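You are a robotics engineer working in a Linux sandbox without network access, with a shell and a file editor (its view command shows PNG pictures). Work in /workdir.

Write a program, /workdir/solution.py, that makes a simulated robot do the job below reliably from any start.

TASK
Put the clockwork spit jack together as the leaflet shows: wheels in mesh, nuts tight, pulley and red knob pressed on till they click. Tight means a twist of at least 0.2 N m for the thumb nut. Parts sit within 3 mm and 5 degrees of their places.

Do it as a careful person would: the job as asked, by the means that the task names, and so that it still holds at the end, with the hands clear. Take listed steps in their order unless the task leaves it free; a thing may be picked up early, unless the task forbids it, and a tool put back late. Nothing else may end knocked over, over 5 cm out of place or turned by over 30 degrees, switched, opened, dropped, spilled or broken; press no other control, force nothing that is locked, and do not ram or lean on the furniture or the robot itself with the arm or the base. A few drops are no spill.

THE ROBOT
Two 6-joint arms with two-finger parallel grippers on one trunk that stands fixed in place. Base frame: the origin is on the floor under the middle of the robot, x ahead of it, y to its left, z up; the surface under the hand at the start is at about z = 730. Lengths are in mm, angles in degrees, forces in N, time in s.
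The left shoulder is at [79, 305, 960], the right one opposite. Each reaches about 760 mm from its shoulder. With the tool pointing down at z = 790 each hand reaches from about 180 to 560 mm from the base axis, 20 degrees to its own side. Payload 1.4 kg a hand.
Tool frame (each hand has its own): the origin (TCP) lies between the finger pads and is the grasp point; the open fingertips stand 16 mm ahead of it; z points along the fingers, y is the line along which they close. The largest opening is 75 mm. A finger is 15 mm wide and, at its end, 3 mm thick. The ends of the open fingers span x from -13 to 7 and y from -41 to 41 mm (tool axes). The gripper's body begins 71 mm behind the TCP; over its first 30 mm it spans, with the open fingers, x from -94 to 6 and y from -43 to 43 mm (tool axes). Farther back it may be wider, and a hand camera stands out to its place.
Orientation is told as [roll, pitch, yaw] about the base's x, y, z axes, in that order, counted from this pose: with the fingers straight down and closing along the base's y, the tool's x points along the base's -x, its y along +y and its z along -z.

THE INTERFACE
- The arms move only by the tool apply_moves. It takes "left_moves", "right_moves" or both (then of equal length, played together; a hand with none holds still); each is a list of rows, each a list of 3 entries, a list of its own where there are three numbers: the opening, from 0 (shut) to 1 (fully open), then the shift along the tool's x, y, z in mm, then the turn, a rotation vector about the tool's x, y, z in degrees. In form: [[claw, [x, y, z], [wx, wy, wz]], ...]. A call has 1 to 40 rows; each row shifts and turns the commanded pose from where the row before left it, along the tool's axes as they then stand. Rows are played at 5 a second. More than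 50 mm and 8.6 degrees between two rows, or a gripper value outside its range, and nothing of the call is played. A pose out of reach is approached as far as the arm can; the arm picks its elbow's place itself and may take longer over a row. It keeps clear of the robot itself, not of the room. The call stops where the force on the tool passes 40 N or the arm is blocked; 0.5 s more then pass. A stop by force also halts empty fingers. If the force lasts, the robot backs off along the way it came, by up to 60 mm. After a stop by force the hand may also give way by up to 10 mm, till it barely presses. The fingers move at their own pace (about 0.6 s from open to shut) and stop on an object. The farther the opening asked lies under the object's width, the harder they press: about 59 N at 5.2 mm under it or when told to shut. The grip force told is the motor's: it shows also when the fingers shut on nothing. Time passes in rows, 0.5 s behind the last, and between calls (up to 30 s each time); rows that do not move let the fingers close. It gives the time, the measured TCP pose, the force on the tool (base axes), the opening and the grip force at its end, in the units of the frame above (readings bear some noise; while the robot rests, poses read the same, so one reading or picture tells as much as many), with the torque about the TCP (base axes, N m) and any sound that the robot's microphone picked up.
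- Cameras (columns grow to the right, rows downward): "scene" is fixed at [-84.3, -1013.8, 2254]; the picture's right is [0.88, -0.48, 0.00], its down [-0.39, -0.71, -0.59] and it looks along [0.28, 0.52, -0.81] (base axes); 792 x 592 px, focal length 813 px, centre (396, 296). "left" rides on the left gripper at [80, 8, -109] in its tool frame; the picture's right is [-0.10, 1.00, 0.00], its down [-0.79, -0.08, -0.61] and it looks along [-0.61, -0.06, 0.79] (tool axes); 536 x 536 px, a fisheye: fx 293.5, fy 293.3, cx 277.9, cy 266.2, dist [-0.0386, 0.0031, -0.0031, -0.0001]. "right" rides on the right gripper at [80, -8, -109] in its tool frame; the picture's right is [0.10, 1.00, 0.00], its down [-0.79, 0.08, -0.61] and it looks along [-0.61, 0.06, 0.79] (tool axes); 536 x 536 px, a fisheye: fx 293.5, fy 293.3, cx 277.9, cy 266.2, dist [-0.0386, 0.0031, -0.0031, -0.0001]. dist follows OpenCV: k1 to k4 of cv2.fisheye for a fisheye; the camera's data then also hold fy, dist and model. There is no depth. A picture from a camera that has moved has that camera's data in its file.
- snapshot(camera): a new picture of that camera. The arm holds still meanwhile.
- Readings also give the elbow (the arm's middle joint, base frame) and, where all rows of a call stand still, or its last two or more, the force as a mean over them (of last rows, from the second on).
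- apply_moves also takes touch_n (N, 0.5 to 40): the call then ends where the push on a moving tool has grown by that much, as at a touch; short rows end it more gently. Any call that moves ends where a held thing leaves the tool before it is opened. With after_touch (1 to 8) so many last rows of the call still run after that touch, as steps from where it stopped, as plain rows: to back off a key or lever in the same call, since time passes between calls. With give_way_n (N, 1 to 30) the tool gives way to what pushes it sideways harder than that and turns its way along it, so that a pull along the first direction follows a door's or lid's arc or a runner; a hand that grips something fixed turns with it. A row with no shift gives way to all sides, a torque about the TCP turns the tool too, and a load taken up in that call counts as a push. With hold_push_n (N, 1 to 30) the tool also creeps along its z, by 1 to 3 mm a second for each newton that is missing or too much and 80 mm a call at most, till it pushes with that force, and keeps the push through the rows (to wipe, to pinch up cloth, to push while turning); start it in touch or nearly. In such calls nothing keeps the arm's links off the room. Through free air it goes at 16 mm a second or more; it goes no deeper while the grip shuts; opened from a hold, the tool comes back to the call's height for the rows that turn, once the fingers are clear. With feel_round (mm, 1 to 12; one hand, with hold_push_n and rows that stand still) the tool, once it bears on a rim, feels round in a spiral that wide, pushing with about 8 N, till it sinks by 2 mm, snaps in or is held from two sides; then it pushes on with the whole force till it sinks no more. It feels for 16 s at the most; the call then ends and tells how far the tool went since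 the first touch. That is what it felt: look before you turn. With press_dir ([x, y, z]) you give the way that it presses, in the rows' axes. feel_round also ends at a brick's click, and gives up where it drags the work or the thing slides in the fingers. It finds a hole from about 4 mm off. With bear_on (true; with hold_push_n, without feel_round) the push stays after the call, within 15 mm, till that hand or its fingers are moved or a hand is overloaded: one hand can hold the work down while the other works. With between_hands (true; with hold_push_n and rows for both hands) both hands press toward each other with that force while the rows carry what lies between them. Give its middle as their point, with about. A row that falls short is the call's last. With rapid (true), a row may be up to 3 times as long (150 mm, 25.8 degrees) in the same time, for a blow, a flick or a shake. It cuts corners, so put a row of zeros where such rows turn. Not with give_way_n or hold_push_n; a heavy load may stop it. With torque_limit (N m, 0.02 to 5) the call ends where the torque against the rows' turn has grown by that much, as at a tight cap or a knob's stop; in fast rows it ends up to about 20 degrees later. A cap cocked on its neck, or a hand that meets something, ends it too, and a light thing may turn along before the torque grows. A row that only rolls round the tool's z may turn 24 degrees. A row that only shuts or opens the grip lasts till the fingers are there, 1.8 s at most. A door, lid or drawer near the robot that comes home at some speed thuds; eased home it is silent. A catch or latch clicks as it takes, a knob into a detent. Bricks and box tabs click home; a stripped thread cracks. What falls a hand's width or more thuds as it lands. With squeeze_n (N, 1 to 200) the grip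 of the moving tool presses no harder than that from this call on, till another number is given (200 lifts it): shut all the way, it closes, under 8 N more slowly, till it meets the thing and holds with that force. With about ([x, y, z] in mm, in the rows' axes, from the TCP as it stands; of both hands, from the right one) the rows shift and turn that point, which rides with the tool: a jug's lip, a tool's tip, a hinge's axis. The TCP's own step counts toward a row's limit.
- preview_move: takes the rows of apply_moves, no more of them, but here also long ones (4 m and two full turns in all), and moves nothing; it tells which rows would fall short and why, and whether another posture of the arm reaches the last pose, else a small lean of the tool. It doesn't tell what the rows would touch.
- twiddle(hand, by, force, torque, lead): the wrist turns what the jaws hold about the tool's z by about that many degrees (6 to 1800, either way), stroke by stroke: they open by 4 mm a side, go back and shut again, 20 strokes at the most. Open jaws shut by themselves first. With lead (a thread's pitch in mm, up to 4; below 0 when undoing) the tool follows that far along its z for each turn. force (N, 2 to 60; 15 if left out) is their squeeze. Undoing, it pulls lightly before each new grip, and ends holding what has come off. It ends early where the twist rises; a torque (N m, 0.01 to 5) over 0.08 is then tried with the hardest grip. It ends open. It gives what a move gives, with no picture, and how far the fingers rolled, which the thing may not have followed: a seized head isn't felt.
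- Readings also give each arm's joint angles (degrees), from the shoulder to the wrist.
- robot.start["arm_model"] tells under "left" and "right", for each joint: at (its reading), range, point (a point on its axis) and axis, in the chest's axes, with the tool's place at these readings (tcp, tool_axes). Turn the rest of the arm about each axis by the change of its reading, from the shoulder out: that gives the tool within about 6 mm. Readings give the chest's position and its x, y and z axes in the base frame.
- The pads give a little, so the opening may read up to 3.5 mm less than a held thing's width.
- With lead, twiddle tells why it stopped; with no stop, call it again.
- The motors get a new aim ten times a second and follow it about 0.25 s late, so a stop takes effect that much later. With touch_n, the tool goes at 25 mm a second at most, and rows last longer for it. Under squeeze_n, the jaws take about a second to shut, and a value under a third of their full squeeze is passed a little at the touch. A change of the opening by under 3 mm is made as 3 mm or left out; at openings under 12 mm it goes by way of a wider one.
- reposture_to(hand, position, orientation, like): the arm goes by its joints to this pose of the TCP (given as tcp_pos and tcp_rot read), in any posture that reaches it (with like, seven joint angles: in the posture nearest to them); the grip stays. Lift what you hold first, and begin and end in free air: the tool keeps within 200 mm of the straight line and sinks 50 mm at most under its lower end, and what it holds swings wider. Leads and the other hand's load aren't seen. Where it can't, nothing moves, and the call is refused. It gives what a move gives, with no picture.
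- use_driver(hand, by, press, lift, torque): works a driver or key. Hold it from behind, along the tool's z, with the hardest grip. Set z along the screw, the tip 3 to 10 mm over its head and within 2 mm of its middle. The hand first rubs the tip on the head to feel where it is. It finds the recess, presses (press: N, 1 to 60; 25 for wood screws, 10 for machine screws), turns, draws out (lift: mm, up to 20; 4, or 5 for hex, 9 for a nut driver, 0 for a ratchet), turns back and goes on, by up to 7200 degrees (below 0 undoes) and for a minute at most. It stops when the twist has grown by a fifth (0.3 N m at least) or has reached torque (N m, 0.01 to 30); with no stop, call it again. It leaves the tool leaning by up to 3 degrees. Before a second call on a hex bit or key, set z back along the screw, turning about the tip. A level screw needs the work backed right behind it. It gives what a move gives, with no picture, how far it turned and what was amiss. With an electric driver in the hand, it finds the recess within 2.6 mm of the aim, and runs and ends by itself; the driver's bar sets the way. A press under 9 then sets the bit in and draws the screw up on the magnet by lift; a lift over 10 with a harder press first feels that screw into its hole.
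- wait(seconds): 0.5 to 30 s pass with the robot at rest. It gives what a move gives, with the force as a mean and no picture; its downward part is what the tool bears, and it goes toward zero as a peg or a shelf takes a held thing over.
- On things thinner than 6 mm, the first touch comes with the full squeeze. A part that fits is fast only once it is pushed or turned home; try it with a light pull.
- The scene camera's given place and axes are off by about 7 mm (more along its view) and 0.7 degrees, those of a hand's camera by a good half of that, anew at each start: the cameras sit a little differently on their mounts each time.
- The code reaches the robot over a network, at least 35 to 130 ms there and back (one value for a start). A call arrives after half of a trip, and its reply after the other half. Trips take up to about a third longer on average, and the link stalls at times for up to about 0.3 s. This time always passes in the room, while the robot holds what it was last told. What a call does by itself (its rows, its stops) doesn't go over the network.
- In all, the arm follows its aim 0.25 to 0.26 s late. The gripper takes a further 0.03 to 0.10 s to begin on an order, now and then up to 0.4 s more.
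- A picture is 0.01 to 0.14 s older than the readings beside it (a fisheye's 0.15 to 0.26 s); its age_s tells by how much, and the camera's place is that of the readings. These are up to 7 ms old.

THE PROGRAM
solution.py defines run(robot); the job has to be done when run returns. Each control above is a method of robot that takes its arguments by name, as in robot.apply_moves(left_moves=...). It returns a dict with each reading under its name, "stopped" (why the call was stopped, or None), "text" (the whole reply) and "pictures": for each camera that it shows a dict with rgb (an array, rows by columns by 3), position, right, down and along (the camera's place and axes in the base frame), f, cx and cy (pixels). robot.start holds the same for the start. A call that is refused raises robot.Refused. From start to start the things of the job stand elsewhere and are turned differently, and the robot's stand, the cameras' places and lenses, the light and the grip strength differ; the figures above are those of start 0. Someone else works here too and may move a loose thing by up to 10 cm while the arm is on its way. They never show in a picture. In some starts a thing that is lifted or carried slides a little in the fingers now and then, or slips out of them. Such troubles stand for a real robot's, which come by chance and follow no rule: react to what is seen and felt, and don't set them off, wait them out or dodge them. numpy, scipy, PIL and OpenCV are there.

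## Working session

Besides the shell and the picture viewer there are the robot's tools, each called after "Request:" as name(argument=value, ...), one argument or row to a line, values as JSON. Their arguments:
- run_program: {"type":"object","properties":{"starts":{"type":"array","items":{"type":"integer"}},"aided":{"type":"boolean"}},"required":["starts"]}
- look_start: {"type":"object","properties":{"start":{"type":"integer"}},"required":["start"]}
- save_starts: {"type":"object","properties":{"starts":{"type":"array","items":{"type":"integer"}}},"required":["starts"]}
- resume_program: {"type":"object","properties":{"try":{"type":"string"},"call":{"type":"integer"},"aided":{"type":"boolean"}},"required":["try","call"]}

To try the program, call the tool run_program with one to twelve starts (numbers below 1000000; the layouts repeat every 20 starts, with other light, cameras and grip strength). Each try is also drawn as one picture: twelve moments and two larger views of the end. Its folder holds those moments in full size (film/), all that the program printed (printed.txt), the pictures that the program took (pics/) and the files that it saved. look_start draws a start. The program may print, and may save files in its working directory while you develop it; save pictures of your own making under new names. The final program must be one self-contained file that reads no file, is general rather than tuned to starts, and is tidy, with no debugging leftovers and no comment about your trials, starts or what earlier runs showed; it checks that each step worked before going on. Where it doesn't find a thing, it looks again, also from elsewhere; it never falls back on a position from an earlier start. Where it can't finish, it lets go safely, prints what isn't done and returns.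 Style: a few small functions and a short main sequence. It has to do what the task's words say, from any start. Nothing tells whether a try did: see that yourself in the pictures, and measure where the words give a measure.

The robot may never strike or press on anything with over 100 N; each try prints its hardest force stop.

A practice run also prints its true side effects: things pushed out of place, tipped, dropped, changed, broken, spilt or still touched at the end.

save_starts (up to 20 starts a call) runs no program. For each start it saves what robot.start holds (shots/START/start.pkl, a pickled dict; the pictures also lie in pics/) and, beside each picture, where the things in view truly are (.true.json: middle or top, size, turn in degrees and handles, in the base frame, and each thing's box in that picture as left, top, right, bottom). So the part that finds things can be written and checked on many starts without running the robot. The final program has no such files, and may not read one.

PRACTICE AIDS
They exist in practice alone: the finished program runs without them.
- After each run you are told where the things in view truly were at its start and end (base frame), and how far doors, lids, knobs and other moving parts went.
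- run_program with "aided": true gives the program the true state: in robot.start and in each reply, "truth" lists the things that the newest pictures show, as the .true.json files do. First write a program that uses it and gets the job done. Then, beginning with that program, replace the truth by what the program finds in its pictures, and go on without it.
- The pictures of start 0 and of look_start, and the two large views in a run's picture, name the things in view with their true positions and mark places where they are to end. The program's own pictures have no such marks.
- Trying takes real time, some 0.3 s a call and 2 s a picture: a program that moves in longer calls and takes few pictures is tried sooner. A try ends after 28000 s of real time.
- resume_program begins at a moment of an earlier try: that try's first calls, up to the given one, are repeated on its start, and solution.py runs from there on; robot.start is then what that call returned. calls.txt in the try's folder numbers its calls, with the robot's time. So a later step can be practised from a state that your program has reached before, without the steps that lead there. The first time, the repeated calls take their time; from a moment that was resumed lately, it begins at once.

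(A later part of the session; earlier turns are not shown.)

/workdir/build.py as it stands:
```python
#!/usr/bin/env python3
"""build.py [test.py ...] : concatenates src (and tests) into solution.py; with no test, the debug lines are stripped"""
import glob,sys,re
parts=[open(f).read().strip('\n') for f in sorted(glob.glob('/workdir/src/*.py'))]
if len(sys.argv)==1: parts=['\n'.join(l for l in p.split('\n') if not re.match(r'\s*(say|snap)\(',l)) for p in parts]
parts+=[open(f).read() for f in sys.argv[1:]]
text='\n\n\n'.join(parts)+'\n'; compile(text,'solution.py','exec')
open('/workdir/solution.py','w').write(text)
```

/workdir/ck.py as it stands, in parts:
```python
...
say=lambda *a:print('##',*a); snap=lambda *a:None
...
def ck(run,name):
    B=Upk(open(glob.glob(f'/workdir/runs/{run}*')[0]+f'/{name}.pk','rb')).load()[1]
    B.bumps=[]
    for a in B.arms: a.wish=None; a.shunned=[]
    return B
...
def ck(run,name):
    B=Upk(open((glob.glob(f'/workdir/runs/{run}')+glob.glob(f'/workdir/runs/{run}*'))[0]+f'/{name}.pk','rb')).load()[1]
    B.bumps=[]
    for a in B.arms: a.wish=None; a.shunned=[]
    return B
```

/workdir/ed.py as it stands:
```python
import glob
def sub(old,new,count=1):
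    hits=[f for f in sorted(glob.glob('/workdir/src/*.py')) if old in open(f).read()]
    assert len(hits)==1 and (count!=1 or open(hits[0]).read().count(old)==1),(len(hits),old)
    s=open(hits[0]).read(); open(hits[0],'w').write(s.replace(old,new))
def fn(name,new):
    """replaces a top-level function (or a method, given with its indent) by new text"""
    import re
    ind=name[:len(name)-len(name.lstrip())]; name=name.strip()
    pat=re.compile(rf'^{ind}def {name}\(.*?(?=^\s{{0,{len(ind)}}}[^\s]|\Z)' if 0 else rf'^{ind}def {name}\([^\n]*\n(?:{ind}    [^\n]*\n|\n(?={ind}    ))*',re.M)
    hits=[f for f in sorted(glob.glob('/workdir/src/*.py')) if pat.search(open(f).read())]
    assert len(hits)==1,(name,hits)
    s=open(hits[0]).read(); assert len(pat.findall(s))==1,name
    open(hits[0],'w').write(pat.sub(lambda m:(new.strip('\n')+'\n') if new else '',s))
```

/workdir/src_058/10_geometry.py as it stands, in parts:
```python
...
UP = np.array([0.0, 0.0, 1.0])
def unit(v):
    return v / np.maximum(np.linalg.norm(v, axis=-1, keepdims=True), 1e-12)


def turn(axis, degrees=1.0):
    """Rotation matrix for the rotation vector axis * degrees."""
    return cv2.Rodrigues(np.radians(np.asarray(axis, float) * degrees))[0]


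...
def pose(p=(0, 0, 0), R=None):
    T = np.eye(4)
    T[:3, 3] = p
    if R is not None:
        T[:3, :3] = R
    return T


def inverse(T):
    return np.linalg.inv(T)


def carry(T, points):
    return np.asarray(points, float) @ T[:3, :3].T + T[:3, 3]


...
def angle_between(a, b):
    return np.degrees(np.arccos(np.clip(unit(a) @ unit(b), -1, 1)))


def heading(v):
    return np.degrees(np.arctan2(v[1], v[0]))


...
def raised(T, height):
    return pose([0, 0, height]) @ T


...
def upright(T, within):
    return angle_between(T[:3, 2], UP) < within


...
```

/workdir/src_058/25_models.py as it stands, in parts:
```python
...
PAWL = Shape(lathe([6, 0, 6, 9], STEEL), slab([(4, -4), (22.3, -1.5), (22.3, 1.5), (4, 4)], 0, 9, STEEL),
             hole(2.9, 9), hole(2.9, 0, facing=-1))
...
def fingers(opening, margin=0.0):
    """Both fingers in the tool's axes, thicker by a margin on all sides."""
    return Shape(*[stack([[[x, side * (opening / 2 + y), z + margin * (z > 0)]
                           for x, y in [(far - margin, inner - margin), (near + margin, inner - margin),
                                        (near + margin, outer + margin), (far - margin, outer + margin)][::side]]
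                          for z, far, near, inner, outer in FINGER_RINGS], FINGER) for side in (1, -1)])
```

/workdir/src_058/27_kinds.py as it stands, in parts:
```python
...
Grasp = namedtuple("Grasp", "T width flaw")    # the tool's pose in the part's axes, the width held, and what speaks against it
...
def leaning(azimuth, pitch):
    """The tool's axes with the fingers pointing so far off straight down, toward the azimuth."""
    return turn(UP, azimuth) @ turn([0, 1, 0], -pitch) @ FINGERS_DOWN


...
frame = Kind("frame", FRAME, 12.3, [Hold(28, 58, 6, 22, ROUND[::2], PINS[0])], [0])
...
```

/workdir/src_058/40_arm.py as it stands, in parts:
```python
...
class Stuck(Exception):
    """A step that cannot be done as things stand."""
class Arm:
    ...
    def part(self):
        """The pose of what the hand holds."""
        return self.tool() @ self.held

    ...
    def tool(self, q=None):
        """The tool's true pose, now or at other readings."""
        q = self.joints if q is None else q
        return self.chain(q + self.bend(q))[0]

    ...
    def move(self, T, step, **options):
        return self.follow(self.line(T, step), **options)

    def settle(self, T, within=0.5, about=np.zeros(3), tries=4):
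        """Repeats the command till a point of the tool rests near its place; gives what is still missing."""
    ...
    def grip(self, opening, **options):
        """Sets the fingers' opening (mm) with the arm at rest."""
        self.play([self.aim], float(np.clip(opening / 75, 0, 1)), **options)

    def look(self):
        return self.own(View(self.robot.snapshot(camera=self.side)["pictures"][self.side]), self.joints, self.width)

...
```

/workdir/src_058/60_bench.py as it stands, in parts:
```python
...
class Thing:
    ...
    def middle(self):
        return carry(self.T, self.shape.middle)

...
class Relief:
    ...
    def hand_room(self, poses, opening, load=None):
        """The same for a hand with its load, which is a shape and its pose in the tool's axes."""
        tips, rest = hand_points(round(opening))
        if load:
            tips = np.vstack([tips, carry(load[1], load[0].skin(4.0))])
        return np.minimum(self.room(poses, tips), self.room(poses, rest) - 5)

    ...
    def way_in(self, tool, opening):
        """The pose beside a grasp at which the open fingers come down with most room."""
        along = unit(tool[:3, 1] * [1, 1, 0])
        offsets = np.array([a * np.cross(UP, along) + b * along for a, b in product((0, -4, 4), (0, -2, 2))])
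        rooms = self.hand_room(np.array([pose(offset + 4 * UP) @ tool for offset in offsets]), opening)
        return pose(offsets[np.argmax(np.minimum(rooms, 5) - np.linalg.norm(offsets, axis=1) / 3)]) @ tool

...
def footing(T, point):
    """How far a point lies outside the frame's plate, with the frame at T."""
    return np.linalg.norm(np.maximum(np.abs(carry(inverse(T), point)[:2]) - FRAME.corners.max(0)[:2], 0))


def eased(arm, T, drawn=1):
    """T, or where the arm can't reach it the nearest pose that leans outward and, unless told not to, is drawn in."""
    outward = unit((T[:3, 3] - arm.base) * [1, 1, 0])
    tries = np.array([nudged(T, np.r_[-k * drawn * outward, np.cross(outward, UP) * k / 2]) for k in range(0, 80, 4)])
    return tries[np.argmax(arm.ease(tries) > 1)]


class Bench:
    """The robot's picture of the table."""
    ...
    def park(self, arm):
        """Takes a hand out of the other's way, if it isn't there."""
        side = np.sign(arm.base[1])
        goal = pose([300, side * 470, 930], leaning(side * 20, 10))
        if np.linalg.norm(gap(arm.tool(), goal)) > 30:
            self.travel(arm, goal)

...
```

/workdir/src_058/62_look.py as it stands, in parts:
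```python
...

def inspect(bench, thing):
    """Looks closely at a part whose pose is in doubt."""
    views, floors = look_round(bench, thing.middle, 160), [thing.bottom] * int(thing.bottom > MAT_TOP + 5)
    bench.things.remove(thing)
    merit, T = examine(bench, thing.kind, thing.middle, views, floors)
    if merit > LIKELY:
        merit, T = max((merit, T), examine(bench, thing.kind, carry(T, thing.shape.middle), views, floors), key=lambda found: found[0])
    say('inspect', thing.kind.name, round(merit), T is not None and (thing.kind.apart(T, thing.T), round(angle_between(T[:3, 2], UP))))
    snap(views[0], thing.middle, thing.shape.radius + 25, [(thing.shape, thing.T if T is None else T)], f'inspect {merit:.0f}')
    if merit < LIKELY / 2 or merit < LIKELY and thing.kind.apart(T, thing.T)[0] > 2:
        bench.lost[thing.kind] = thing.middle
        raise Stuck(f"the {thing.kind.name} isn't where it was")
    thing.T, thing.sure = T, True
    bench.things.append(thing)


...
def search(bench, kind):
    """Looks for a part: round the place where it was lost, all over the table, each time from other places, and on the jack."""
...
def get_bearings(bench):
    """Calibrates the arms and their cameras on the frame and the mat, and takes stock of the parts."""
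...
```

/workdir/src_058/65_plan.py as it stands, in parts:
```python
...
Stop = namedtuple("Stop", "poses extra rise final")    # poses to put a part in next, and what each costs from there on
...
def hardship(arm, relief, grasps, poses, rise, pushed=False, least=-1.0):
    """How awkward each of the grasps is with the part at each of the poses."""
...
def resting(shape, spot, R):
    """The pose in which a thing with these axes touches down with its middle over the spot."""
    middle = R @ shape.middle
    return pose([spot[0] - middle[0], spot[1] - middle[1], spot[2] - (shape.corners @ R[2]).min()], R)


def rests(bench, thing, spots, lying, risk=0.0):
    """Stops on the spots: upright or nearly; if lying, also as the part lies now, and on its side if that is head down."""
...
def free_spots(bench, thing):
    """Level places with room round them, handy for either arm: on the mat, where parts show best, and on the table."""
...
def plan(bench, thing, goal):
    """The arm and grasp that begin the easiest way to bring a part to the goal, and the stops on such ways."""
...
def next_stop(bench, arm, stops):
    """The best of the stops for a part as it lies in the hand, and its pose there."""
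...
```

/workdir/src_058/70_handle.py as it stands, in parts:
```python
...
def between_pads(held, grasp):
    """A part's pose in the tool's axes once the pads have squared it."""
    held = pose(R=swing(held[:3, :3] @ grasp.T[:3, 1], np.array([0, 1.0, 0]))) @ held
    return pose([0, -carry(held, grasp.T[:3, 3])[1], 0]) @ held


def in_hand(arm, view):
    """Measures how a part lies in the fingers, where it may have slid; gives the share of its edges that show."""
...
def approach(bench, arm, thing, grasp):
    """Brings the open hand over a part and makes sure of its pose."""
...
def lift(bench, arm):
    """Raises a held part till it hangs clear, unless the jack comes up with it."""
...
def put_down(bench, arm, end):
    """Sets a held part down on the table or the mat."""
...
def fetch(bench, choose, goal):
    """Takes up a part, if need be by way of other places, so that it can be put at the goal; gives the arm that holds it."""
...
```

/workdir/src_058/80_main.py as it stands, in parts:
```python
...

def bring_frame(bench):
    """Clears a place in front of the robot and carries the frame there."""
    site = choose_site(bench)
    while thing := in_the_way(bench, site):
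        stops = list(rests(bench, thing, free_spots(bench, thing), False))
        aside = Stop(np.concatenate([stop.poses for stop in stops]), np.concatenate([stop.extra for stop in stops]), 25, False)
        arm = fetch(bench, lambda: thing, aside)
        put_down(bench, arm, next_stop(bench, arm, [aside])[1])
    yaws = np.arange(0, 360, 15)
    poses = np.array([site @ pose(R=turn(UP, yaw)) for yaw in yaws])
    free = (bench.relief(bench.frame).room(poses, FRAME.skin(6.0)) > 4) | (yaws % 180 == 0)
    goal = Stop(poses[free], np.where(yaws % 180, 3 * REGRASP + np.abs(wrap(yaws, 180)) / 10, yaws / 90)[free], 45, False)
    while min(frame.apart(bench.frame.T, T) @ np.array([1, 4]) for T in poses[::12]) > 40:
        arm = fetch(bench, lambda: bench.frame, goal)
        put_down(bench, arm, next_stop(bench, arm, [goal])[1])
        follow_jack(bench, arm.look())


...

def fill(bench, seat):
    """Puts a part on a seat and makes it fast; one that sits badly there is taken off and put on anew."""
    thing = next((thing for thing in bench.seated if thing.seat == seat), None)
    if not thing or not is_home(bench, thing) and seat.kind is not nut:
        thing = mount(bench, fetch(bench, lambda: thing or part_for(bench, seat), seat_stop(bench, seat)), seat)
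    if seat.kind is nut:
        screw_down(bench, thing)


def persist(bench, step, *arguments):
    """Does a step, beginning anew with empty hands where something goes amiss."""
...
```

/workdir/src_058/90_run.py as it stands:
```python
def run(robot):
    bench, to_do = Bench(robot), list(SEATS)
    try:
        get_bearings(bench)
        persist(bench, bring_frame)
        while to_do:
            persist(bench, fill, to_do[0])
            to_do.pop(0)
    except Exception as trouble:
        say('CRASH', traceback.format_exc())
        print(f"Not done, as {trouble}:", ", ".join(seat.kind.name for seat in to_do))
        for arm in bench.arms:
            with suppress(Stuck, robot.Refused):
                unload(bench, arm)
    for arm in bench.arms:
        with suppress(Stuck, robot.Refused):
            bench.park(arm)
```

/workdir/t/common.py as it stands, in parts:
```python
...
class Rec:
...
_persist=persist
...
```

```bash
cd /workdir; cat v/dryC.txt | sed 's/site \[[^]]*\]//' | cut -c1-330; grep -n "def upright" -A3 src/10_geom*; grep -n "def level" -A4 src/10_geom*
```

```text
0 25s  | aside ratchet | yaw -90 | pillar T88l:1/1 T88l:1/1 T0l:0/0 
1 18s  | yaw -88 | pillar T88l:2/2 T0l:0/1  | bridge T0r:2/6  | pawl T0l:1/7 
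2 16s  | yaw -90 | pillar T89l:2/1 T0l:0/1  | thumb nut T25l:1/1 T0l:1/0 
3 30s  | yaw -89 | pillar T89l:1/1 T89l:3/1 T0l:0/0  | thumb nut T175r:2/1 T105r:1/1 T0r:1/1 
4 27s  | yaw -90 | fly T81l:2/6 T0l:0/0  | pillar T88l:1/1 T88l:1/1 T90l:2/1 T0l:0/0  | bridge T0r:1/0 T0r:1/0  | pawl T0l:4/3 
5 24s  | aside thumb nut | yaw -92 | large wheel T59l:1/0 T59l:2/0  | ratchet T35l:1/4  | pawl T0l:4/5  | pulley T91r:1/1 T0r:1/1 
6 11s  | yaw -90 | thumb nut T32l:1/1 T0l:1/1 
7 13s  | yaw -121 | yaw -91 | spring barrel T0l:1/6  | bridge T0r:1/0 T0r:1/0  | thumb nut T87r:2/2 T0r:1/1 
8 18s  | yaw -91 | bridge T0r:2/4  | pawl T0r:1/7  | red knob T99r:1/2 T99r:2/1 T0r:1/1 
9 13s  | yaw -90 | pillar T89l:1/2 T0l:0/0 
10 15s  | yaw -92 | spring barrel T0l:2/3  | bridge T0r:2/4  | ratchet T40l:1/2 T0l:1/1  | pawl T45r:1/0 T45r:2/1  | red knob T0r:6/1 
11 20s  | yaw -91 | small wheel T0l:1/6  | bridge T0r:1/0 T0r:1/0  | pawl T15l:8/3  | key T101r:1/1 T101l:3/8^ T0l:1/0 
12 16s  | aside thumb nut | yaw -91 | pillar T90l:2/1 T0l:0/1  | sweep 19
13 9s  | yaw -88
14 17s  | yaw -92 | key T100r:1/1 T100r:7/1^ T0l:1/0 
15 10s  | frame T0l:2/5  | yaw 89 | bridge T0r:1/0 T0r:1/0  | thumb nut T29l:1/1 T0r:1/1  | pawl T0l:1/5 
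16 14s  | yaw -88 | thumb nut T91r:1/1 T0r:1/1  | thumb nut T92r:2/2^ T0r:1/1 
17 12s  | yaw -89 | bridge T0r:1/0 T0r:1/0  | thumb nut T50l:1/0 T0r:1/2 
18 14s  | yaw -88 | key T101r:1/1 T101r:8/1^ T0l:1/0 
19 11s  | yaw -91 | thumb nut T47r:1/0 T0r:1/1 
87:def upright(T, within):
88-    return angle_between(T[:3, 2], UP) < within
89-
90-
83:def level(T, height):
84-    return pose([*T[:2, 3], height], turn(UP, heading(T[:3, 0])))
85-
86-
87-def upright(T, within):
```

```bash
cd /workdir; export OMP_NUM_THREADS=1 OPENBLAS_NUM_THREADS=1; cat > _e.py <<'E'
from ed import *
fn('pick','''def reach_round(bench, arm, thing, grasp):
    """Brings the open fingers down on either side of a part."""
    approach(bench, arm, thing, grasp)
    tool, thing.sure = eased(arm, thing.T @ grasp.T, drawn=0), False
    beside = eased(arm, bench.relief().way_in(tool, arm.width), drawn=0)
    say('way in', (beside - tool)[:3, 3])
    arm.move(raised(beside, 14), 8)
    hindered = np.linalg.norm(arm.settle(raised(beside, 12), 1.5)) > 8 or arm.move(beside, 4)
    if hindered or np.linalg.norm(arm.settle(tool, 1.5, tries=3)) > 5:
        say('at', (tool - arm.tool())[:3, 3], arm.bias)
        raise Stuck(f"the fingers don't get round the {thing.kind.name}")
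    say('at', (tool - arm.tool())[:3, 3], arm.bias)


def pick(bench, arm, thing, grasp):
    """Takes a part up and sees how it lies in the fingers."""
    reach_round(bench, arm, thing, grasp)
    if thing is bench.frame or footing(bench.frame.T, thing.middle) > 0:
        thing.origin = thing.T
    arm.grip(0, squeeze_n=60)
    if abs(arm.width + 1.5 - grasp.width) > 3.5 or arm.width < 1.2:
        raise Stuck(f"the fingers missed the {thing.kind.name}")
    bench.things.remove(thing)
    arm.thing, arm.held, arm.gripped = thing, between_pads(inverse(arm.tool()) @ thing.T, grasp), arm.width
    thing.seat, thing.clicked = None, False
    if thing is not bench.frame:    # which is too heavy to be held still at arm's length
        lift(bench, arm)
        if (in_hand(arm, arm.look()) < 0.2 or abs(carry(arm.held, grasp.T[:3, 3])[0]) > 6) and len(arm.shunned) < 3:
            raise Stuck(f"the {thing.kind.name} may sit badly in the fingers")


def lay_flat(bench, thing):
    """Tips the pawl off its edge, where no grip can right it, with an upward push of one finger."""
    hub, across = carry(thing.T, [2, 0, 4.5]), heading(thing.T[:3, 2]) + 90
    grasps = [Grasp(inverse(thing.T) @ pose(hub, leaning(across + yaw, pitch)) @ pose([-2, 0, -13]), 9, 0)
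              for yaw, pitch in product((0, 180), (-20, 0, 20))]
    costs = np.concatenate([hardship(arm, bench.relief(), grasps, thing.T[None], 25) for arm in bench.arms])
    if not np.isfinite(costs.min()):
        thing.sure = False
        raise Stuck("no finger gets at the pawl")
    arm = bench.arms[costs.argmin() // len(grasps)]
    reach_round(bench, arm, thing, grasps[costs.argmin() % len(grasps)])
    start, relief = arm.tool(), bench.relief(without=thing)
    ends = np.array([eased(arm, raised(start @ pose([0, way * (arm.width / 2 + 10), 0]), 12)) for way in (1, -1)])
    end = ends[np.argmax(relief.hand_room(ends, arm.width))]
    arm.move(end, 2)
    say('topple', (arm.tool() - start)[:3, 3], (end - start)[:3, 3])
    arm.move(eased(arm, raised(end, 25)), 6)
    thing.T = pose(10 * unit((end - start)[:3, 3] * [1, 1, 0])) @ thing.T
''')
sub('''            inspect(bench, thing)
        arm, grasp, stops = plan(bench, thing, goal)
''','''            inspect(bench, thing)
        if thing.kind is pawl and abs(thing.T[2, 2]) < 0.35:
            lay_flat(bench, thing)
            continue
        arm, grasp, stops = plan(bench, thing, goal)
''')
sub('''def bring_frame(bench):''','''def set_aside(bench, thing):
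    """Stands a part upright on a free spot."""
    stops = list(rests(bench, thing, free_spots(bench, thing), False))
    aside = Stop(np.concatenate([stop.poses for stop in stops]), np.concatenate([stop.extra for stop in stops]), 25, False)
    arm = fetch(bench, lambda: thing, aside)
    put_down(bench, arm, next_stop(bench, arm, [aside])[1])


def bring_frame(bench):''')
sub('''        stops = list(rests(bench, thing, free_spots(bench, thing), False))
        aside = Stop(np.concatenate([stop.poses for stop in stops]), np.concatenate([stop.extra for stop in stops]), 25, False)
        arm = fetch(bench, lambda: thing, aside)
        put_down(bench, arm, next_stop(bench, arm, [aside])[1])
    yaws''','''        set_aside(bench, thing)
    yaws''')
sub('''def fill(bench, seat):''','''def stand_key_up(bench):
    """Rights a lying key by way of the bridge, which has to be done before the pawl is there for the fingers to brush."""
    for thing in bench.loose:
        if thing.kind is key and not upright(thing.T, 40):
            set_aside(bench, thing)


def fill(bench, seat):''')
sub('''            persist(bench, fill, to_do[0])
''','''            if to_do[0].kind is pawl:
                persist(bench, stand_key_up)
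            persist(bench, fill, to_do[0])
''')
E
python3 _e.py; grep -n "def move" -A14 src/40_arm*; grep -n "def settle" -A16 src/40_arm*; cat > _d.py <<'E'
from ck import *
import dev
last=[0]
def sy(*a): last[0]=a
dev.say=sy
def sim(B,thing,goal):
    txt=''
    for it in range(5):
        tilt=round(angle_between(thing.T[:3,2],UP)); arm,grasp,stops=plan(B,thing,goal)
        c=hardship(arm,B.relief(),[grasp],thing.T[None],25)[0,0]
        B.things.remove(thing); arm.thing,arm.held,arm.width=thing,inverse(grasp.T),grasp.width-1
        stop,end=next_stop(B,arm,stops); c2=hardship(arm,B.relief(),[grasp],end[None],stop.rise,stop.final)[0,0]
        txt+=f"T{tilt}{arm.side[0]} w{grasp.width}:{c:.0f}/{c2:.0f} ->{(inverse(B.frame.T)@end)[:3,3].round()} "
        arm.thing=None; thing.T=end; B.things.append(thing)
        if stop is goal: break
    return txt
for run in sys.argv[1:]:
    B=ck(run,'s12'); thing=[t for t in B.loose if t.kind is key][0]
    stops=list(rests(B,thing,free_spots(B,thing),False)); aside=Stop(np.concatenate([s.poses for s in stops]),np.concatenate([s.extra for s in stops]),25,False)
    print(run,sim(B,thing,aside),flush=True)
    thing=[t for t in B.loose if t.kind is pawl][0]; spot=free_spots(B,thing)[1]
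    goal=Stop(np.array([resting(PAWL,spot+3*UP,turn(UP,y)@turn([0,1,0],-90)) for y in range(0,360,30)]),0.0,25,False)
    try: print('  pawl',sim(B,thing,goal),flush=True)
    except Stuck as e: print(e)
E
(timeout 250 python3 _d.py 056_start111 056_start78 & timeout 250 python3 _d.py 056_start94 051_start91; wait)
```

```text
192:    def move(self, T, step, **options):
193-        return self.follow(self.line(T, step), **options)
194-
195-    def settle(self, T, within=0.5, about=np.zeros(3), tries=4):
196-        """Repeats the command till a point of the tool rests near its place; gives what is still missing."""
197-        for k in range(tries + 1):
198-            miss = carry(T, about) - carry(self.tool(), about)
199-            if k == tries or np.linalg.norm(miss * [1, 1, 0.5]) < within:
200-                return miss
201-            if self.follow([self.solve(T)] * 2, free=True):
202-                raise Stuck("the hand has met something")
203-
204-    def relax(self):
205-        """Stops pushing on whatever the hand touches."""
206-        self.push, self.lead = 0.0, np.zeros(6)
195:    def settle(self, T, within=0.5, about=np.zeros(3), tries=4):
196-        """Repeats the command till a point of the tool rests near its place; gives what is still missing."""
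197-        for k in range(tries + 1):
198-            miss = carry(T, about) - carry(self.tool(), about)
199-            if k == tries or np.linalg.norm(miss * [1, 1, 0.5]) < within:
200-                return miss
201-            if self.follow([self.solve(T)] * 2, free=True):
202-                raise Stuck("the hand has met something")
203-
204-    def relax(self):
205-        """Stops pushing on whatever the hand touches."""
206-        self.push, self.lead = 0.0, np.zeros(6)
207-        self.follow([self.joints])
208-
209-    def grip(self, opening, **options):
210-        """Sets the fingers' opening (mm) with the arm at rest."""
211-        self.play([self.aim], float(np.clip(opening / 75, 0, 1)), **options)
056_start111 T100r w12.4:1/1 ->[190. 225.  20.] T100l w12.4:3/7 ->[-88.  13.  74.] T0r w4.6:1/0 ->[180. 207.  10.] 
056_start94 T100r w12.4:1/1 ->[359. 181.  20.] T100r w12.4:1/1 ->[321. 195.  20.] T100r w44.8:9/2 ->[-167.  160.   10.] 
  pawl T0l w12:7/1 ->[ 7.  0. 74.] T0r w12:2/1 ->[121. 210.  19.] 
  pawl T0r w12:1/1 ->[333. 190.  10.] T0r w12:1/2 ->[334. 185.  19.] 
056_start78 T101r w12.4:1/1 ->[285. 192.  19.] T101r w44.8:8/1 ->[15.  0. 74.] T0r w4.6:1/0 ->[306. 191.   9.] 
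051_start91 T100r w12.4:1/1 ->[195. 219.  20.] T100r w44.8:7/1 ->[15.  0. 74.] T0r w4.6:1/0 ->[177. 208.  10.] 
  pawl T0r w12:1/1 ->[ 7.  1. 74.] T0r w12:6/1 ->[127. 199.  18.] 
  pawl T0l w12:7/1 ->[ 7. -0. 74.] T0r w12:2/1 ->[118. 210.  19.] 
```

```bash
cd /workdir; cat > t/x.py <<'E'
def run(robot):
    B=Bench(Rec(robot)); get_bearings(B)
    def the():
        if not any(t.kind is pawl for t in B.loose): search(B,pawl)
        return [t for t in B.loose if t.kind is pawl][0]
    def on_side(B):
        thing=the(); spots=free_spots(B,thing)
        goal=Stop(np.array([resting(PAWL,s+3*UP,turn(UP,y)@turn([0,1,0],-90)) for y in range(0,360,30) for s in spots[:2]]),0.0,25,False)
        arm=fetch(B,the,goal); put_down(B,arm,next_stop(B,arm,[goal])[1])
    def right(B):
        for _ in range(4):
            thing=the()
            if not thing.sure: inspect(B,thing)
            print('pawl tilt',round(angle_between(thing.T[:3,2],UP)),thing.middle.round())
            if abs(thing.T[2,2])>0.35: return
            lay_flat(B,thing)
    try:
        for k in range(3):
            _persist(B,on_side); print('laid on its side'); _persist(B,right)
    except Exception: say('CRASH',traceback.format_exc()); raise
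    for a in B.arms: B.park(a)
E
python3 build.py t/common.py t/x.py
```

```text
(no output)
```

Request:
run_program(
  starts=[13,6],
)

```text
start 13: the program crashed; ended at 556 s after 224 calls; force stops 0; side effects: none; picture: runs/059_start13/film.png
truly, at the start (base frame, mm): jack frame middle [506.0, -23.0, 790.0], turned -90.0 degrees; spring barrel middle [489.0, 155.0, 769.0], turned -90.0 degrees; large wheel middle [469.0, 247.0, 777.0], turned -90.0 degrees; small wheel middle [584.0, 221.0, 769.0], turned 133.0 degrees; fan fly middle [416.0, 355.0, 769.0], turned 105.0 degrees; steel pillar middle [401.0, 202.0, 770.0], turned 177.0 degrees; steel pillar middle [460.0, 414.0, 770.0], turned 67.0 degrees; steel pillar middle [474.0, 335.0, 770.0], turned -135.0 degrees; brass bridge middle [534.0, -349.0, 776.0], turned -90.0 degrees; ratchet middle [557.0, 315.0, 746.0], turned -61.0 degrees; steel pawl middle [555.0, 374.0, 746.0], turned 53.0 degrees; winding key middle [426.0, -473.0, 751.0], turned -156.0 degrees; bronze bell middle [466.0, -193.0, 757.0], turned -90.0 degrees; thumb nut middle [359.0, -430.0, 740.0], turned -80.0 degrees; thumb nut middle [358.0, -108.0, 740.0], turned 75.0 degrees; thumb nut middle [383.0, 22.0, 749.0], turned -4.0 degrees
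truly, at the end (base frame, mm): jack frame middle [506.0, -23.0, 790.0], turned -90.0 degrees; spring barrel middle [489.0, 155.0, 769.0], turned -90.0 degrees; large wheel middle [469.0, 247.0, 777.0], turned -90.0 degrees; small wheel middle [584.0, 221.0, 769.0], turned 133.0 degrees; fan fly middle [416.0, 355.0, 769.0], turned 105.0 degrees; steel pillar middle [401.0, 202.0, 770.0], turned 177.0 degrees; steel pillar middle [460.0, 414.0, 770.0], turned 67.0 degrees; steel pillar middle [474.0, 335.0, 770.0], turned -135.0 degrees; brass bridge middle [534.0, -349.0, 776.0], turned -90.0 degrees; ratchet middle [557.0, 315.0, 746.0], turned -61.0 degrees; steel pawl middle [555.0, 374.0, 746.0], turned 53.0 degrees; winding key middle [426.0, -473.0, 751.0], turned -156.0 degrees; bronze bell middle [466.0, -193.0, 757.0], turned -90.0 degrees; thumb nut middle [359.0, -430.0, 740.0], turned -80.0 degrees; thumb nut middle [358.0, -108.0, 740.0], turned 75.0 degrees; thumb nut middle [383.0, 22.0, 749.0], turned -4.0 degrees
Trying again, as no grasp brings the pawl to its place.
Trying again, as no grasp brings the pawl to its place.
Trying again, as no grasp brings the pawl to its place.
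Trying again, as no grasp brings the pawl to its place.
Trying again, as no grasp brings the pawl to its place.
Trying again, as no grasp brings the pawl to its place.
Trying again, as no grasp brings the pawl to its place.
Traceback (most recent call last):
  File "solution.py", line 2301, in run
    _persist(B,on_side); print('laid on its side'); _persist(B,right)
    ~~~~~~~~^^^^^^^^^^^
  File "solution.py", line 2179, in persist
    return step(bench, *arguments)
  File "solution.py", line 2291, in on_side
    arm=fetch(B,the,goal); put_down(B,arm,next_stop(B,arm,[goal])[1])
  File "solution.py", line 1797, in fetch
    arm, grasp, stops = plan(bench, thing, goal)
                        ~~~~^^^^^^^^^^^^^^^^^^^^
  File "solution.py", line 1620, in plan
    raise Stuck(f"no grasp brings the {kind.name} to its place")
<run_path>.Stuck: no grasp brings the pawl to its place

start 6: the program crashed; ended at 571 s after 222 calls; force stops 0; side effects: none; picture: runs/059_start6/film.png
truly, at the start (base frame, mm): jack frame middle [555.0, 76.0, 790.0], turned -94.0 degrees; spring barrel middle [566.0, 237.0, 769.0], turned 180.0 degrees; large wheel middle [451.0, 363.0, 777.0], turned -113.0 degrees; small wheel middle [629.0, 324.0, 769.0], turned -56.0 degrees; fan fly middle [417.0, 453.0, 769.0], turned 124.0 degrees; steel pillar middle [432.0, 261.0, 770.0], turned 116.0 degrees; steel pillar middle [564.0, 485.0, 770.0], turned -139.0 degrees; steel pillar middle [512.0, 465.0, 770.0], turned 160.0 degrees; brass bridge middle [580.0, -240.0, 776.0], turned -90.0 degrees; ratchet middle [446.0, 158.0, 746.0], turned 20.0 degrees; steel pawl middle [600.0, 438.0, 746.0], turned 11.0 degrees; winding key middle [488.0, -264.0, 763.0],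 turned 104.0 degrees; bronze bell middle [512.0, -84.0, 757.0], turned -90.0 degrees; thumb nut middle [404.0, 65.0, 740.0], turned 161.0 degrees; thumb nut middle [426.0, 14.0, 749.0], turned 95.0 degrees; thumb nut middle [462.0, -185.0, 749.0], turned 77.0 degrees
truly, at the end (base frame, mm): jack frame middle [555.0, 76.0, 790.0], turned -94.0 degrees; spring barrel middle [566.0, 237.0, 769.0], turned 180.0 degrees; large wheel middle [451.0, 363.0, 777.0], turned -113.0 degrees; small wheel middle [629.0, 324.0, 769.0], turned -56.0 degrees; fan fly middle [417.0, 453.0, 769.0], turned 124.0 degrees; steel pillar middle [432.0, 261.0, 770.0], turned 116.0 degrees; steel pillar middle [564.0, 485.0, 770.0], turned -139.0 degrees; steel pillar middle [512.0, 465.0, 770.0], turned 160.0 degrees; brass bridge middle [580.0, -240.0, 776.0], turned -90.0 degrees; ratchet middle [446.0, 158.0, 746.0], turned 20.0 degrees; steel pawl middle [600.0, 438.0, 746.0], turned 11.0 degrees; winding key middle [488.0, -264.0, 763.0], turned 104.0 degrees; bronze bell middle [512.0, -84.0, 757.0], turned -90.0 degrees; thumb nut middle [404.0, 65.0, 740.0], turned 161.0 degrees; thumb nut middle [426.0, 14.0, 749.0], turned 95.0 degrees; thumb nut middle [462.0, -185.0, 749.0], turned 77.0 degrees
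Trying again, as no grasp brings the pawl to its place.
Trying again, as no grasp brings the pawl to its place.
Trying again, as no grasp brings the pawl to its place.
Trying again, as no grasp brings the pawl to its place.
Trying again, as no grasp brings the pawl to its place.
Trying again, as no grasp brings the pawl to its place.
Trying again, as no grasp brings the pawl to its place.
Traceback (most recent call last):
  File "solution.py", line 2301, in run
    _persist(B,on_side); print('laid on its side'); _persist(B,right)
    ~~~~~~~~^^^^^^^^^^^
  File "solution.py", line 2179, in persist
    return step(bench, *arguments)
  File "solution.py", line 2291, in on_side
    arm=fetch(B,the,goal); put_down(B,arm,next_stop(B,arm,[goal])[1])
  File "solution.py", line 1797, in fetch
    arm, grasp, stops = plan(bench, thing, goal)
                        ~~~~^^^^^^^^^^^^^^^^^^^^
  File "solution.py", line 1620, in plan
    raise Stuck(f"no grasp brings the {kind.name} to its place")
<run_path>.Stuck: no grasp brings the pawl to its place
```

```bash
cd /workdir; export OMP_NUM_THREADS=1 OPENBLAS_NUM_THREADS=1; cat > _d.py <<'E'
from ck import *
import dev
dev.say=lambda *a:0
def sim(B,thing,goal):
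    txt=''
    for it in range(5):
        tilt=round(angle_between(thing.T[:3,2],UP)); arm,grasp,stops=plan(B,thing,goal)
        c=hardship(arm,B.relief(),[grasp],thing.T[None],25)[0,0]
        B.things.remove(thing); arm.thing,arm.held,arm.width=thing,inverse(grasp.T),grasp.width-1
        stop,end=next_stop(B,arm,stops); c2=hardship(arm,B.relief(),[grasp],end[None],stop.rise,stop.final)[0,0]
        txt+=f"T{tilt}{arm.side[0]} w{grasp.width}:{c:.0f}/{c2:.0f} ->{end[:3,3].round()} "
        arm.thing=None; thing.T=end; B.things.append(thing)
        if stop is goal: break
    return txt
for run in sys.argv[1:]:
    B=ck(run,'bring_frame')
    thing=[t for t in B.loose if t.kind is pawl][0]; spots=free_spots(B,thing); print(run,thing.middle,[s.round() for s in spots])
    goal=Stop(np.array([resting(PAWL,s+h*UP,turn(UP,y)@turn([0,1,0],-90)) for y in range(0,360,30) for s in spots for h in (7,)]),0.0,25,False)
    try: print('  pawl',sim(B,thing,goal),flush=True)
    except Stuck as e: print(e)
E
(timeout 250 python3 _d.py 056_start111 056_start78 056_start72 & timeout 250 python3 _d.py 056_start94 056_start83 056_start87; wait)
```

```text
056_start94 [428.85  33.57 746.86] [array([ 504., -149.,  742.]), array([ 501., -155.,  742.]), array([330., 280., 730.]), array([ 330., -281.,  730.])]
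  pawl T0l w12:2/1 ->[ 508. -151.  755.] 
056_start83 [369.32 413.46 746.62] [array([507., 298., 742.]), array([ 441., -200.,  742.]), array([273., 349., 730.]), array([ 312., -281.,  730.])]
  pawl T0l w28.3:1/3 ->[ 449. -200.  742.] T0r w12:2/2 ->[ 314. -285.  743.] 
056_start111 [455.7 111.9 734.5] [array([ 639., -242.,  742.]), array([ 639., -242.,  742.]), array([330., 280., 730.]), array([ 330., -281.,  730.])]
no grasp brings the pawl to its place
056_start78 [ 473.45 -120.05  746.26] [array([ 609., -209.,  742.]), array([ 609., -209.,  742.]), array([330., 280., 730.]), array([ 330., -281.,  730.])]
no grasp brings the pawl to its place
056_start72 [543.87 413.78 746.53] [array([534., 346., 742.]), array([ 519., -101.,  742.]), array([321., 280., 730.]), array([ 312., -281.,  730.])]
no grasp brings the pawl to its place
056_start87 [477.16 -50.24 746.33] [array([ 603., -245.,  742.]), array([ 501., -449.,  742.]), array([330., 280., 730.]), array([ 330., -281.,  730.])]
  pawl T0r w12:1/1 ->[ 508. -453.  742.] T0r w12:1/1 ->[ 503. -445.  755.] 
```

```bash
cd /workdir; python3 - <<'E'
s=open('t/x.py').read()
s=s.replace("for s in spots[:2]]),0.0,25,False)","for s in spots for h in (7,)]),0.0,25,False)").replace("s+3*UP","s+h*UP").replace("_persist(B,on_side)","on_side(B)")
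s=s.replace("except Exception: say('CRASH',traceback.format_exc()); raise","except Stuck as e: print('test ends:',e)")
open('t/x.py','w').write(s)
E
python3 build.py t/common.py t/x.py; cat t/x.py
```

```text
def run(robot):
    B=Bench(Rec(robot)); get_bearings(B)
    def the():
        if not any(t.kind is pawl for t in B.loose): search(B,pawl)
        return [t for t in B.loose if t.kind is pawl][0]
    def on_side(B):
        thing=the(); spots=free_spots(B,thing)
        goal=Stop(np.array([resting(PAWL,s+h*UP,turn(UP,y)@turn([0,1,0],-90)) for y in range(0,360,30) for s in spots for h in (7,)]),0.0,25,False)
        arm=fetch(B,the,goal); put_down(B,arm,next_stop(B,arm,[goal])[1])
    def right(B):
        for _ in range(4):
            thing=the()
            if not thing.sure: inspect(B,thing)
            print('pawl tilt',round(angle_between(thing.T[:3,2],UP)),thing.middle.round())
            if abs(thing.T[2,2])>0.35: return
            lay_flat(B,thing)
    try:
        for k in range(3):
            on_side(B); print('laid on its side'); _persist(B,right)
    except Stuck as e: print('test ends:',e)
    for a in B.arms: B.park(a)
```

Request:
run_program(
  starts=[94,83],
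)

```text
start 94: the program ran to its end; ended at 625 s after 252 calls; force stops 0; side effects: none; picture: runs/060_start94/film.png
truly, at the start (base frame, mm): jack frame middle [556.0, 27.0, 790.0], turned -90.0 degrees; spring barrel middle [539.0, 205.0, 769.0], turned -90.0 degrees; large wheel middle [591.0, 310.0, 777.0], turned -24.0 degrees; small wheel middle [488.0, 308.0, 769.0], turned 19.0 degrees; fan fly middle [491.0, 477.0, 758.0], turned -32.0 degrees; steel pillar middle [414.0, 474.0, 758.0], turned 72.0 degrees; steel pillar middle [459.0, 120.0, 770.0], turned 137.0 degrees; steel pillar middle [478.0, 171.0, 770.0], turned -120.0 degrees; brass bridge middle [584.0, -299.0, 776.0], turned -90.0 degrees; ratchet middle [571.0, 425.0, 746.0], turned 56.0 degrees; steel pawl middle [437.0, 43.0, 746.0], turned -155.0 degrees; winding key middle [440.0, -449.0, 736.0], turned 20.0 degrees; bronze bell middle [449.0, -98.0, 757.0], turned 9.0 degrees; thumb nut middle [493.0, -222.0, 749.0], turned -136.0 degrees; thumb nut middle [404.0, -221.0, 737.0], turned -1.0 degrees; thumb nut middle [457.0, -362.0, 749.0], turned -105.0 degrees
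truly, at the end (base frame, mm): jack frame middle [556.0, 27.0, 790.0], turned -90.0 degrees; spring barrel middle [539.0, 205.0, 769.0], turned -90.0 degrees; large wheel middle [591.0, 310.0, 777.0], turned -24.0 degrees; small wheel middle [488.0, 308.0, 769.0], turned 19.0 degrees; fan fly middle [491.0, 477.0, 758.0], turned -32.0 degrees; steel pillar middle [414.0, 474.0, 758.0], turned 72.0 degrees; steel pillar middle [459.0, 120.0, 770.0], turned 137.0 degrees; steel pillar middle [478.0, 171.0, 770.0], turned -120.0 degrees; brass bridge middle [584.0, -299.0, 776.0], turned -90.0 degrees; ratchet middle [571.0, 425.0, 746.0], turned 56.0 degrees; steel pawl middle [518.0, -139.0, 746.0], turned 153.0 degrees; winding key middle [440.0, -449.0, 736.0], turned 20.0 degrees; bronze bell middle [449.0, -98.0, 757.0], turned 9.0 degrees; thumb nut middle [493.0, -222.0, 749.0], turned -136.0 degrees; thumb nut middle [404.0, -221.0, 737.0], turned -1.0 degrees; thumb nut middle [457.0, -362.0, 749.0], turned -105.0 degrees
laid on its side
pawl tilt 87 [ 494. -166.  747.]
pawl tilt 87 [ 492. -165.  746.]
pawl tilt 0 [ 479. -158.  746.]
test ends: the pawl isn't where it was

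start 83: the program ran to its end; ended at 378 s after 140 calls; force stops 0; side effects: none; picture: runs/060_start83/film.png
truly, at the start (base frame, mm): jack frame middle [506.0, -23.0, 790.0], turned -90.0 degrees; spring barrel middle [519.0, 151.0, 769.0], turned 139.0 degrees; large wheel middle [443.0, 257.0, 777.0], turned -45.0 degrees; small wheel middle [444.0, 337.0, 769.0], turned -180.0 degrees; fan fly middle [542.0, 409.0, 769.0], turned -144.0 degrees; steel pillar middle [519.0, 352.0, 770.0], turned -171.0 degrees; steel pillar middle [563.0, 225.0, 770.0], turned 158.0 degrees; steel pillar middle [326.0, 278.0, 737.0], turned -88.0 degrees; brass bridge middle [534.0, -349.0, 776.0], turned -90.0 degrees; ratchet middle [356.0, 337.0, 741.0], turned -74.0 degrees; steel pawl middle [385.0, 407.0, 746.0], turned -30.0 degrees; winding key middle [379.0, -233.0, 763.0], turned -82.0 degrees; bronze bell middle [389.0, -47.0, 757.0], turned 131.0 degrees; thumb nut middle [455.0, -371.0, 749.0], turned -10.0 degrees; thumb nut middle [380.0, 52.0, 749.0], turned 75.0 degrees; thumb nut middle [453.0, -499.0, 737.0], turned -103.0 degrees
truly, at the end (base frame, mm): jack frame middle [506.0, -23.0, 790.0], turned -90.0 degrees; spring barrel middle [519.0, 151.0, 769.0], turned 139.0 degrees; large wheel middle [443.0, 257.0, 777.0], turned -45.0 degrees; small wheel middle [444.0, 337.0, 769.0], turned -180.0 degrees; fan fly middle [542.0, 409.0, 769.0], turned -144.0 degrees; steel pillar middle [519.0, 352.0, 770.0], turned -171.0 degrees; steel pillar middle [563.0, 225.0, 770.0], turned 158.0 degrees; steel pillar middle [326.0, 278.0, 737.0], turned -88.0 degrees; brass bridge middle [534.0, -349.0, 776.0], turned -90.0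 degrees; ratchet middle [356.0, 337.0, 741.0], turned -74.0 degrees; steel pawl middle [400.0, 381.0, 746.0], turned -30.0 degrees; winding key middle [379.0, -233.0, 763.0], turned -82.0 degrees; bronze bell middle [389.0, -47.0, 757.0], turned 131.0 degrees; thumb nut middle [455.0, -371.0, 749.0], turned -10.0 degrees; thumb nut middle [380.0, 52.0, 749.0], turned 75.0 degrees; thumb nut middle [453.0, -499.0, 737.0], turned -103.0 degrees
test ends: the pawl isn't where it was
```

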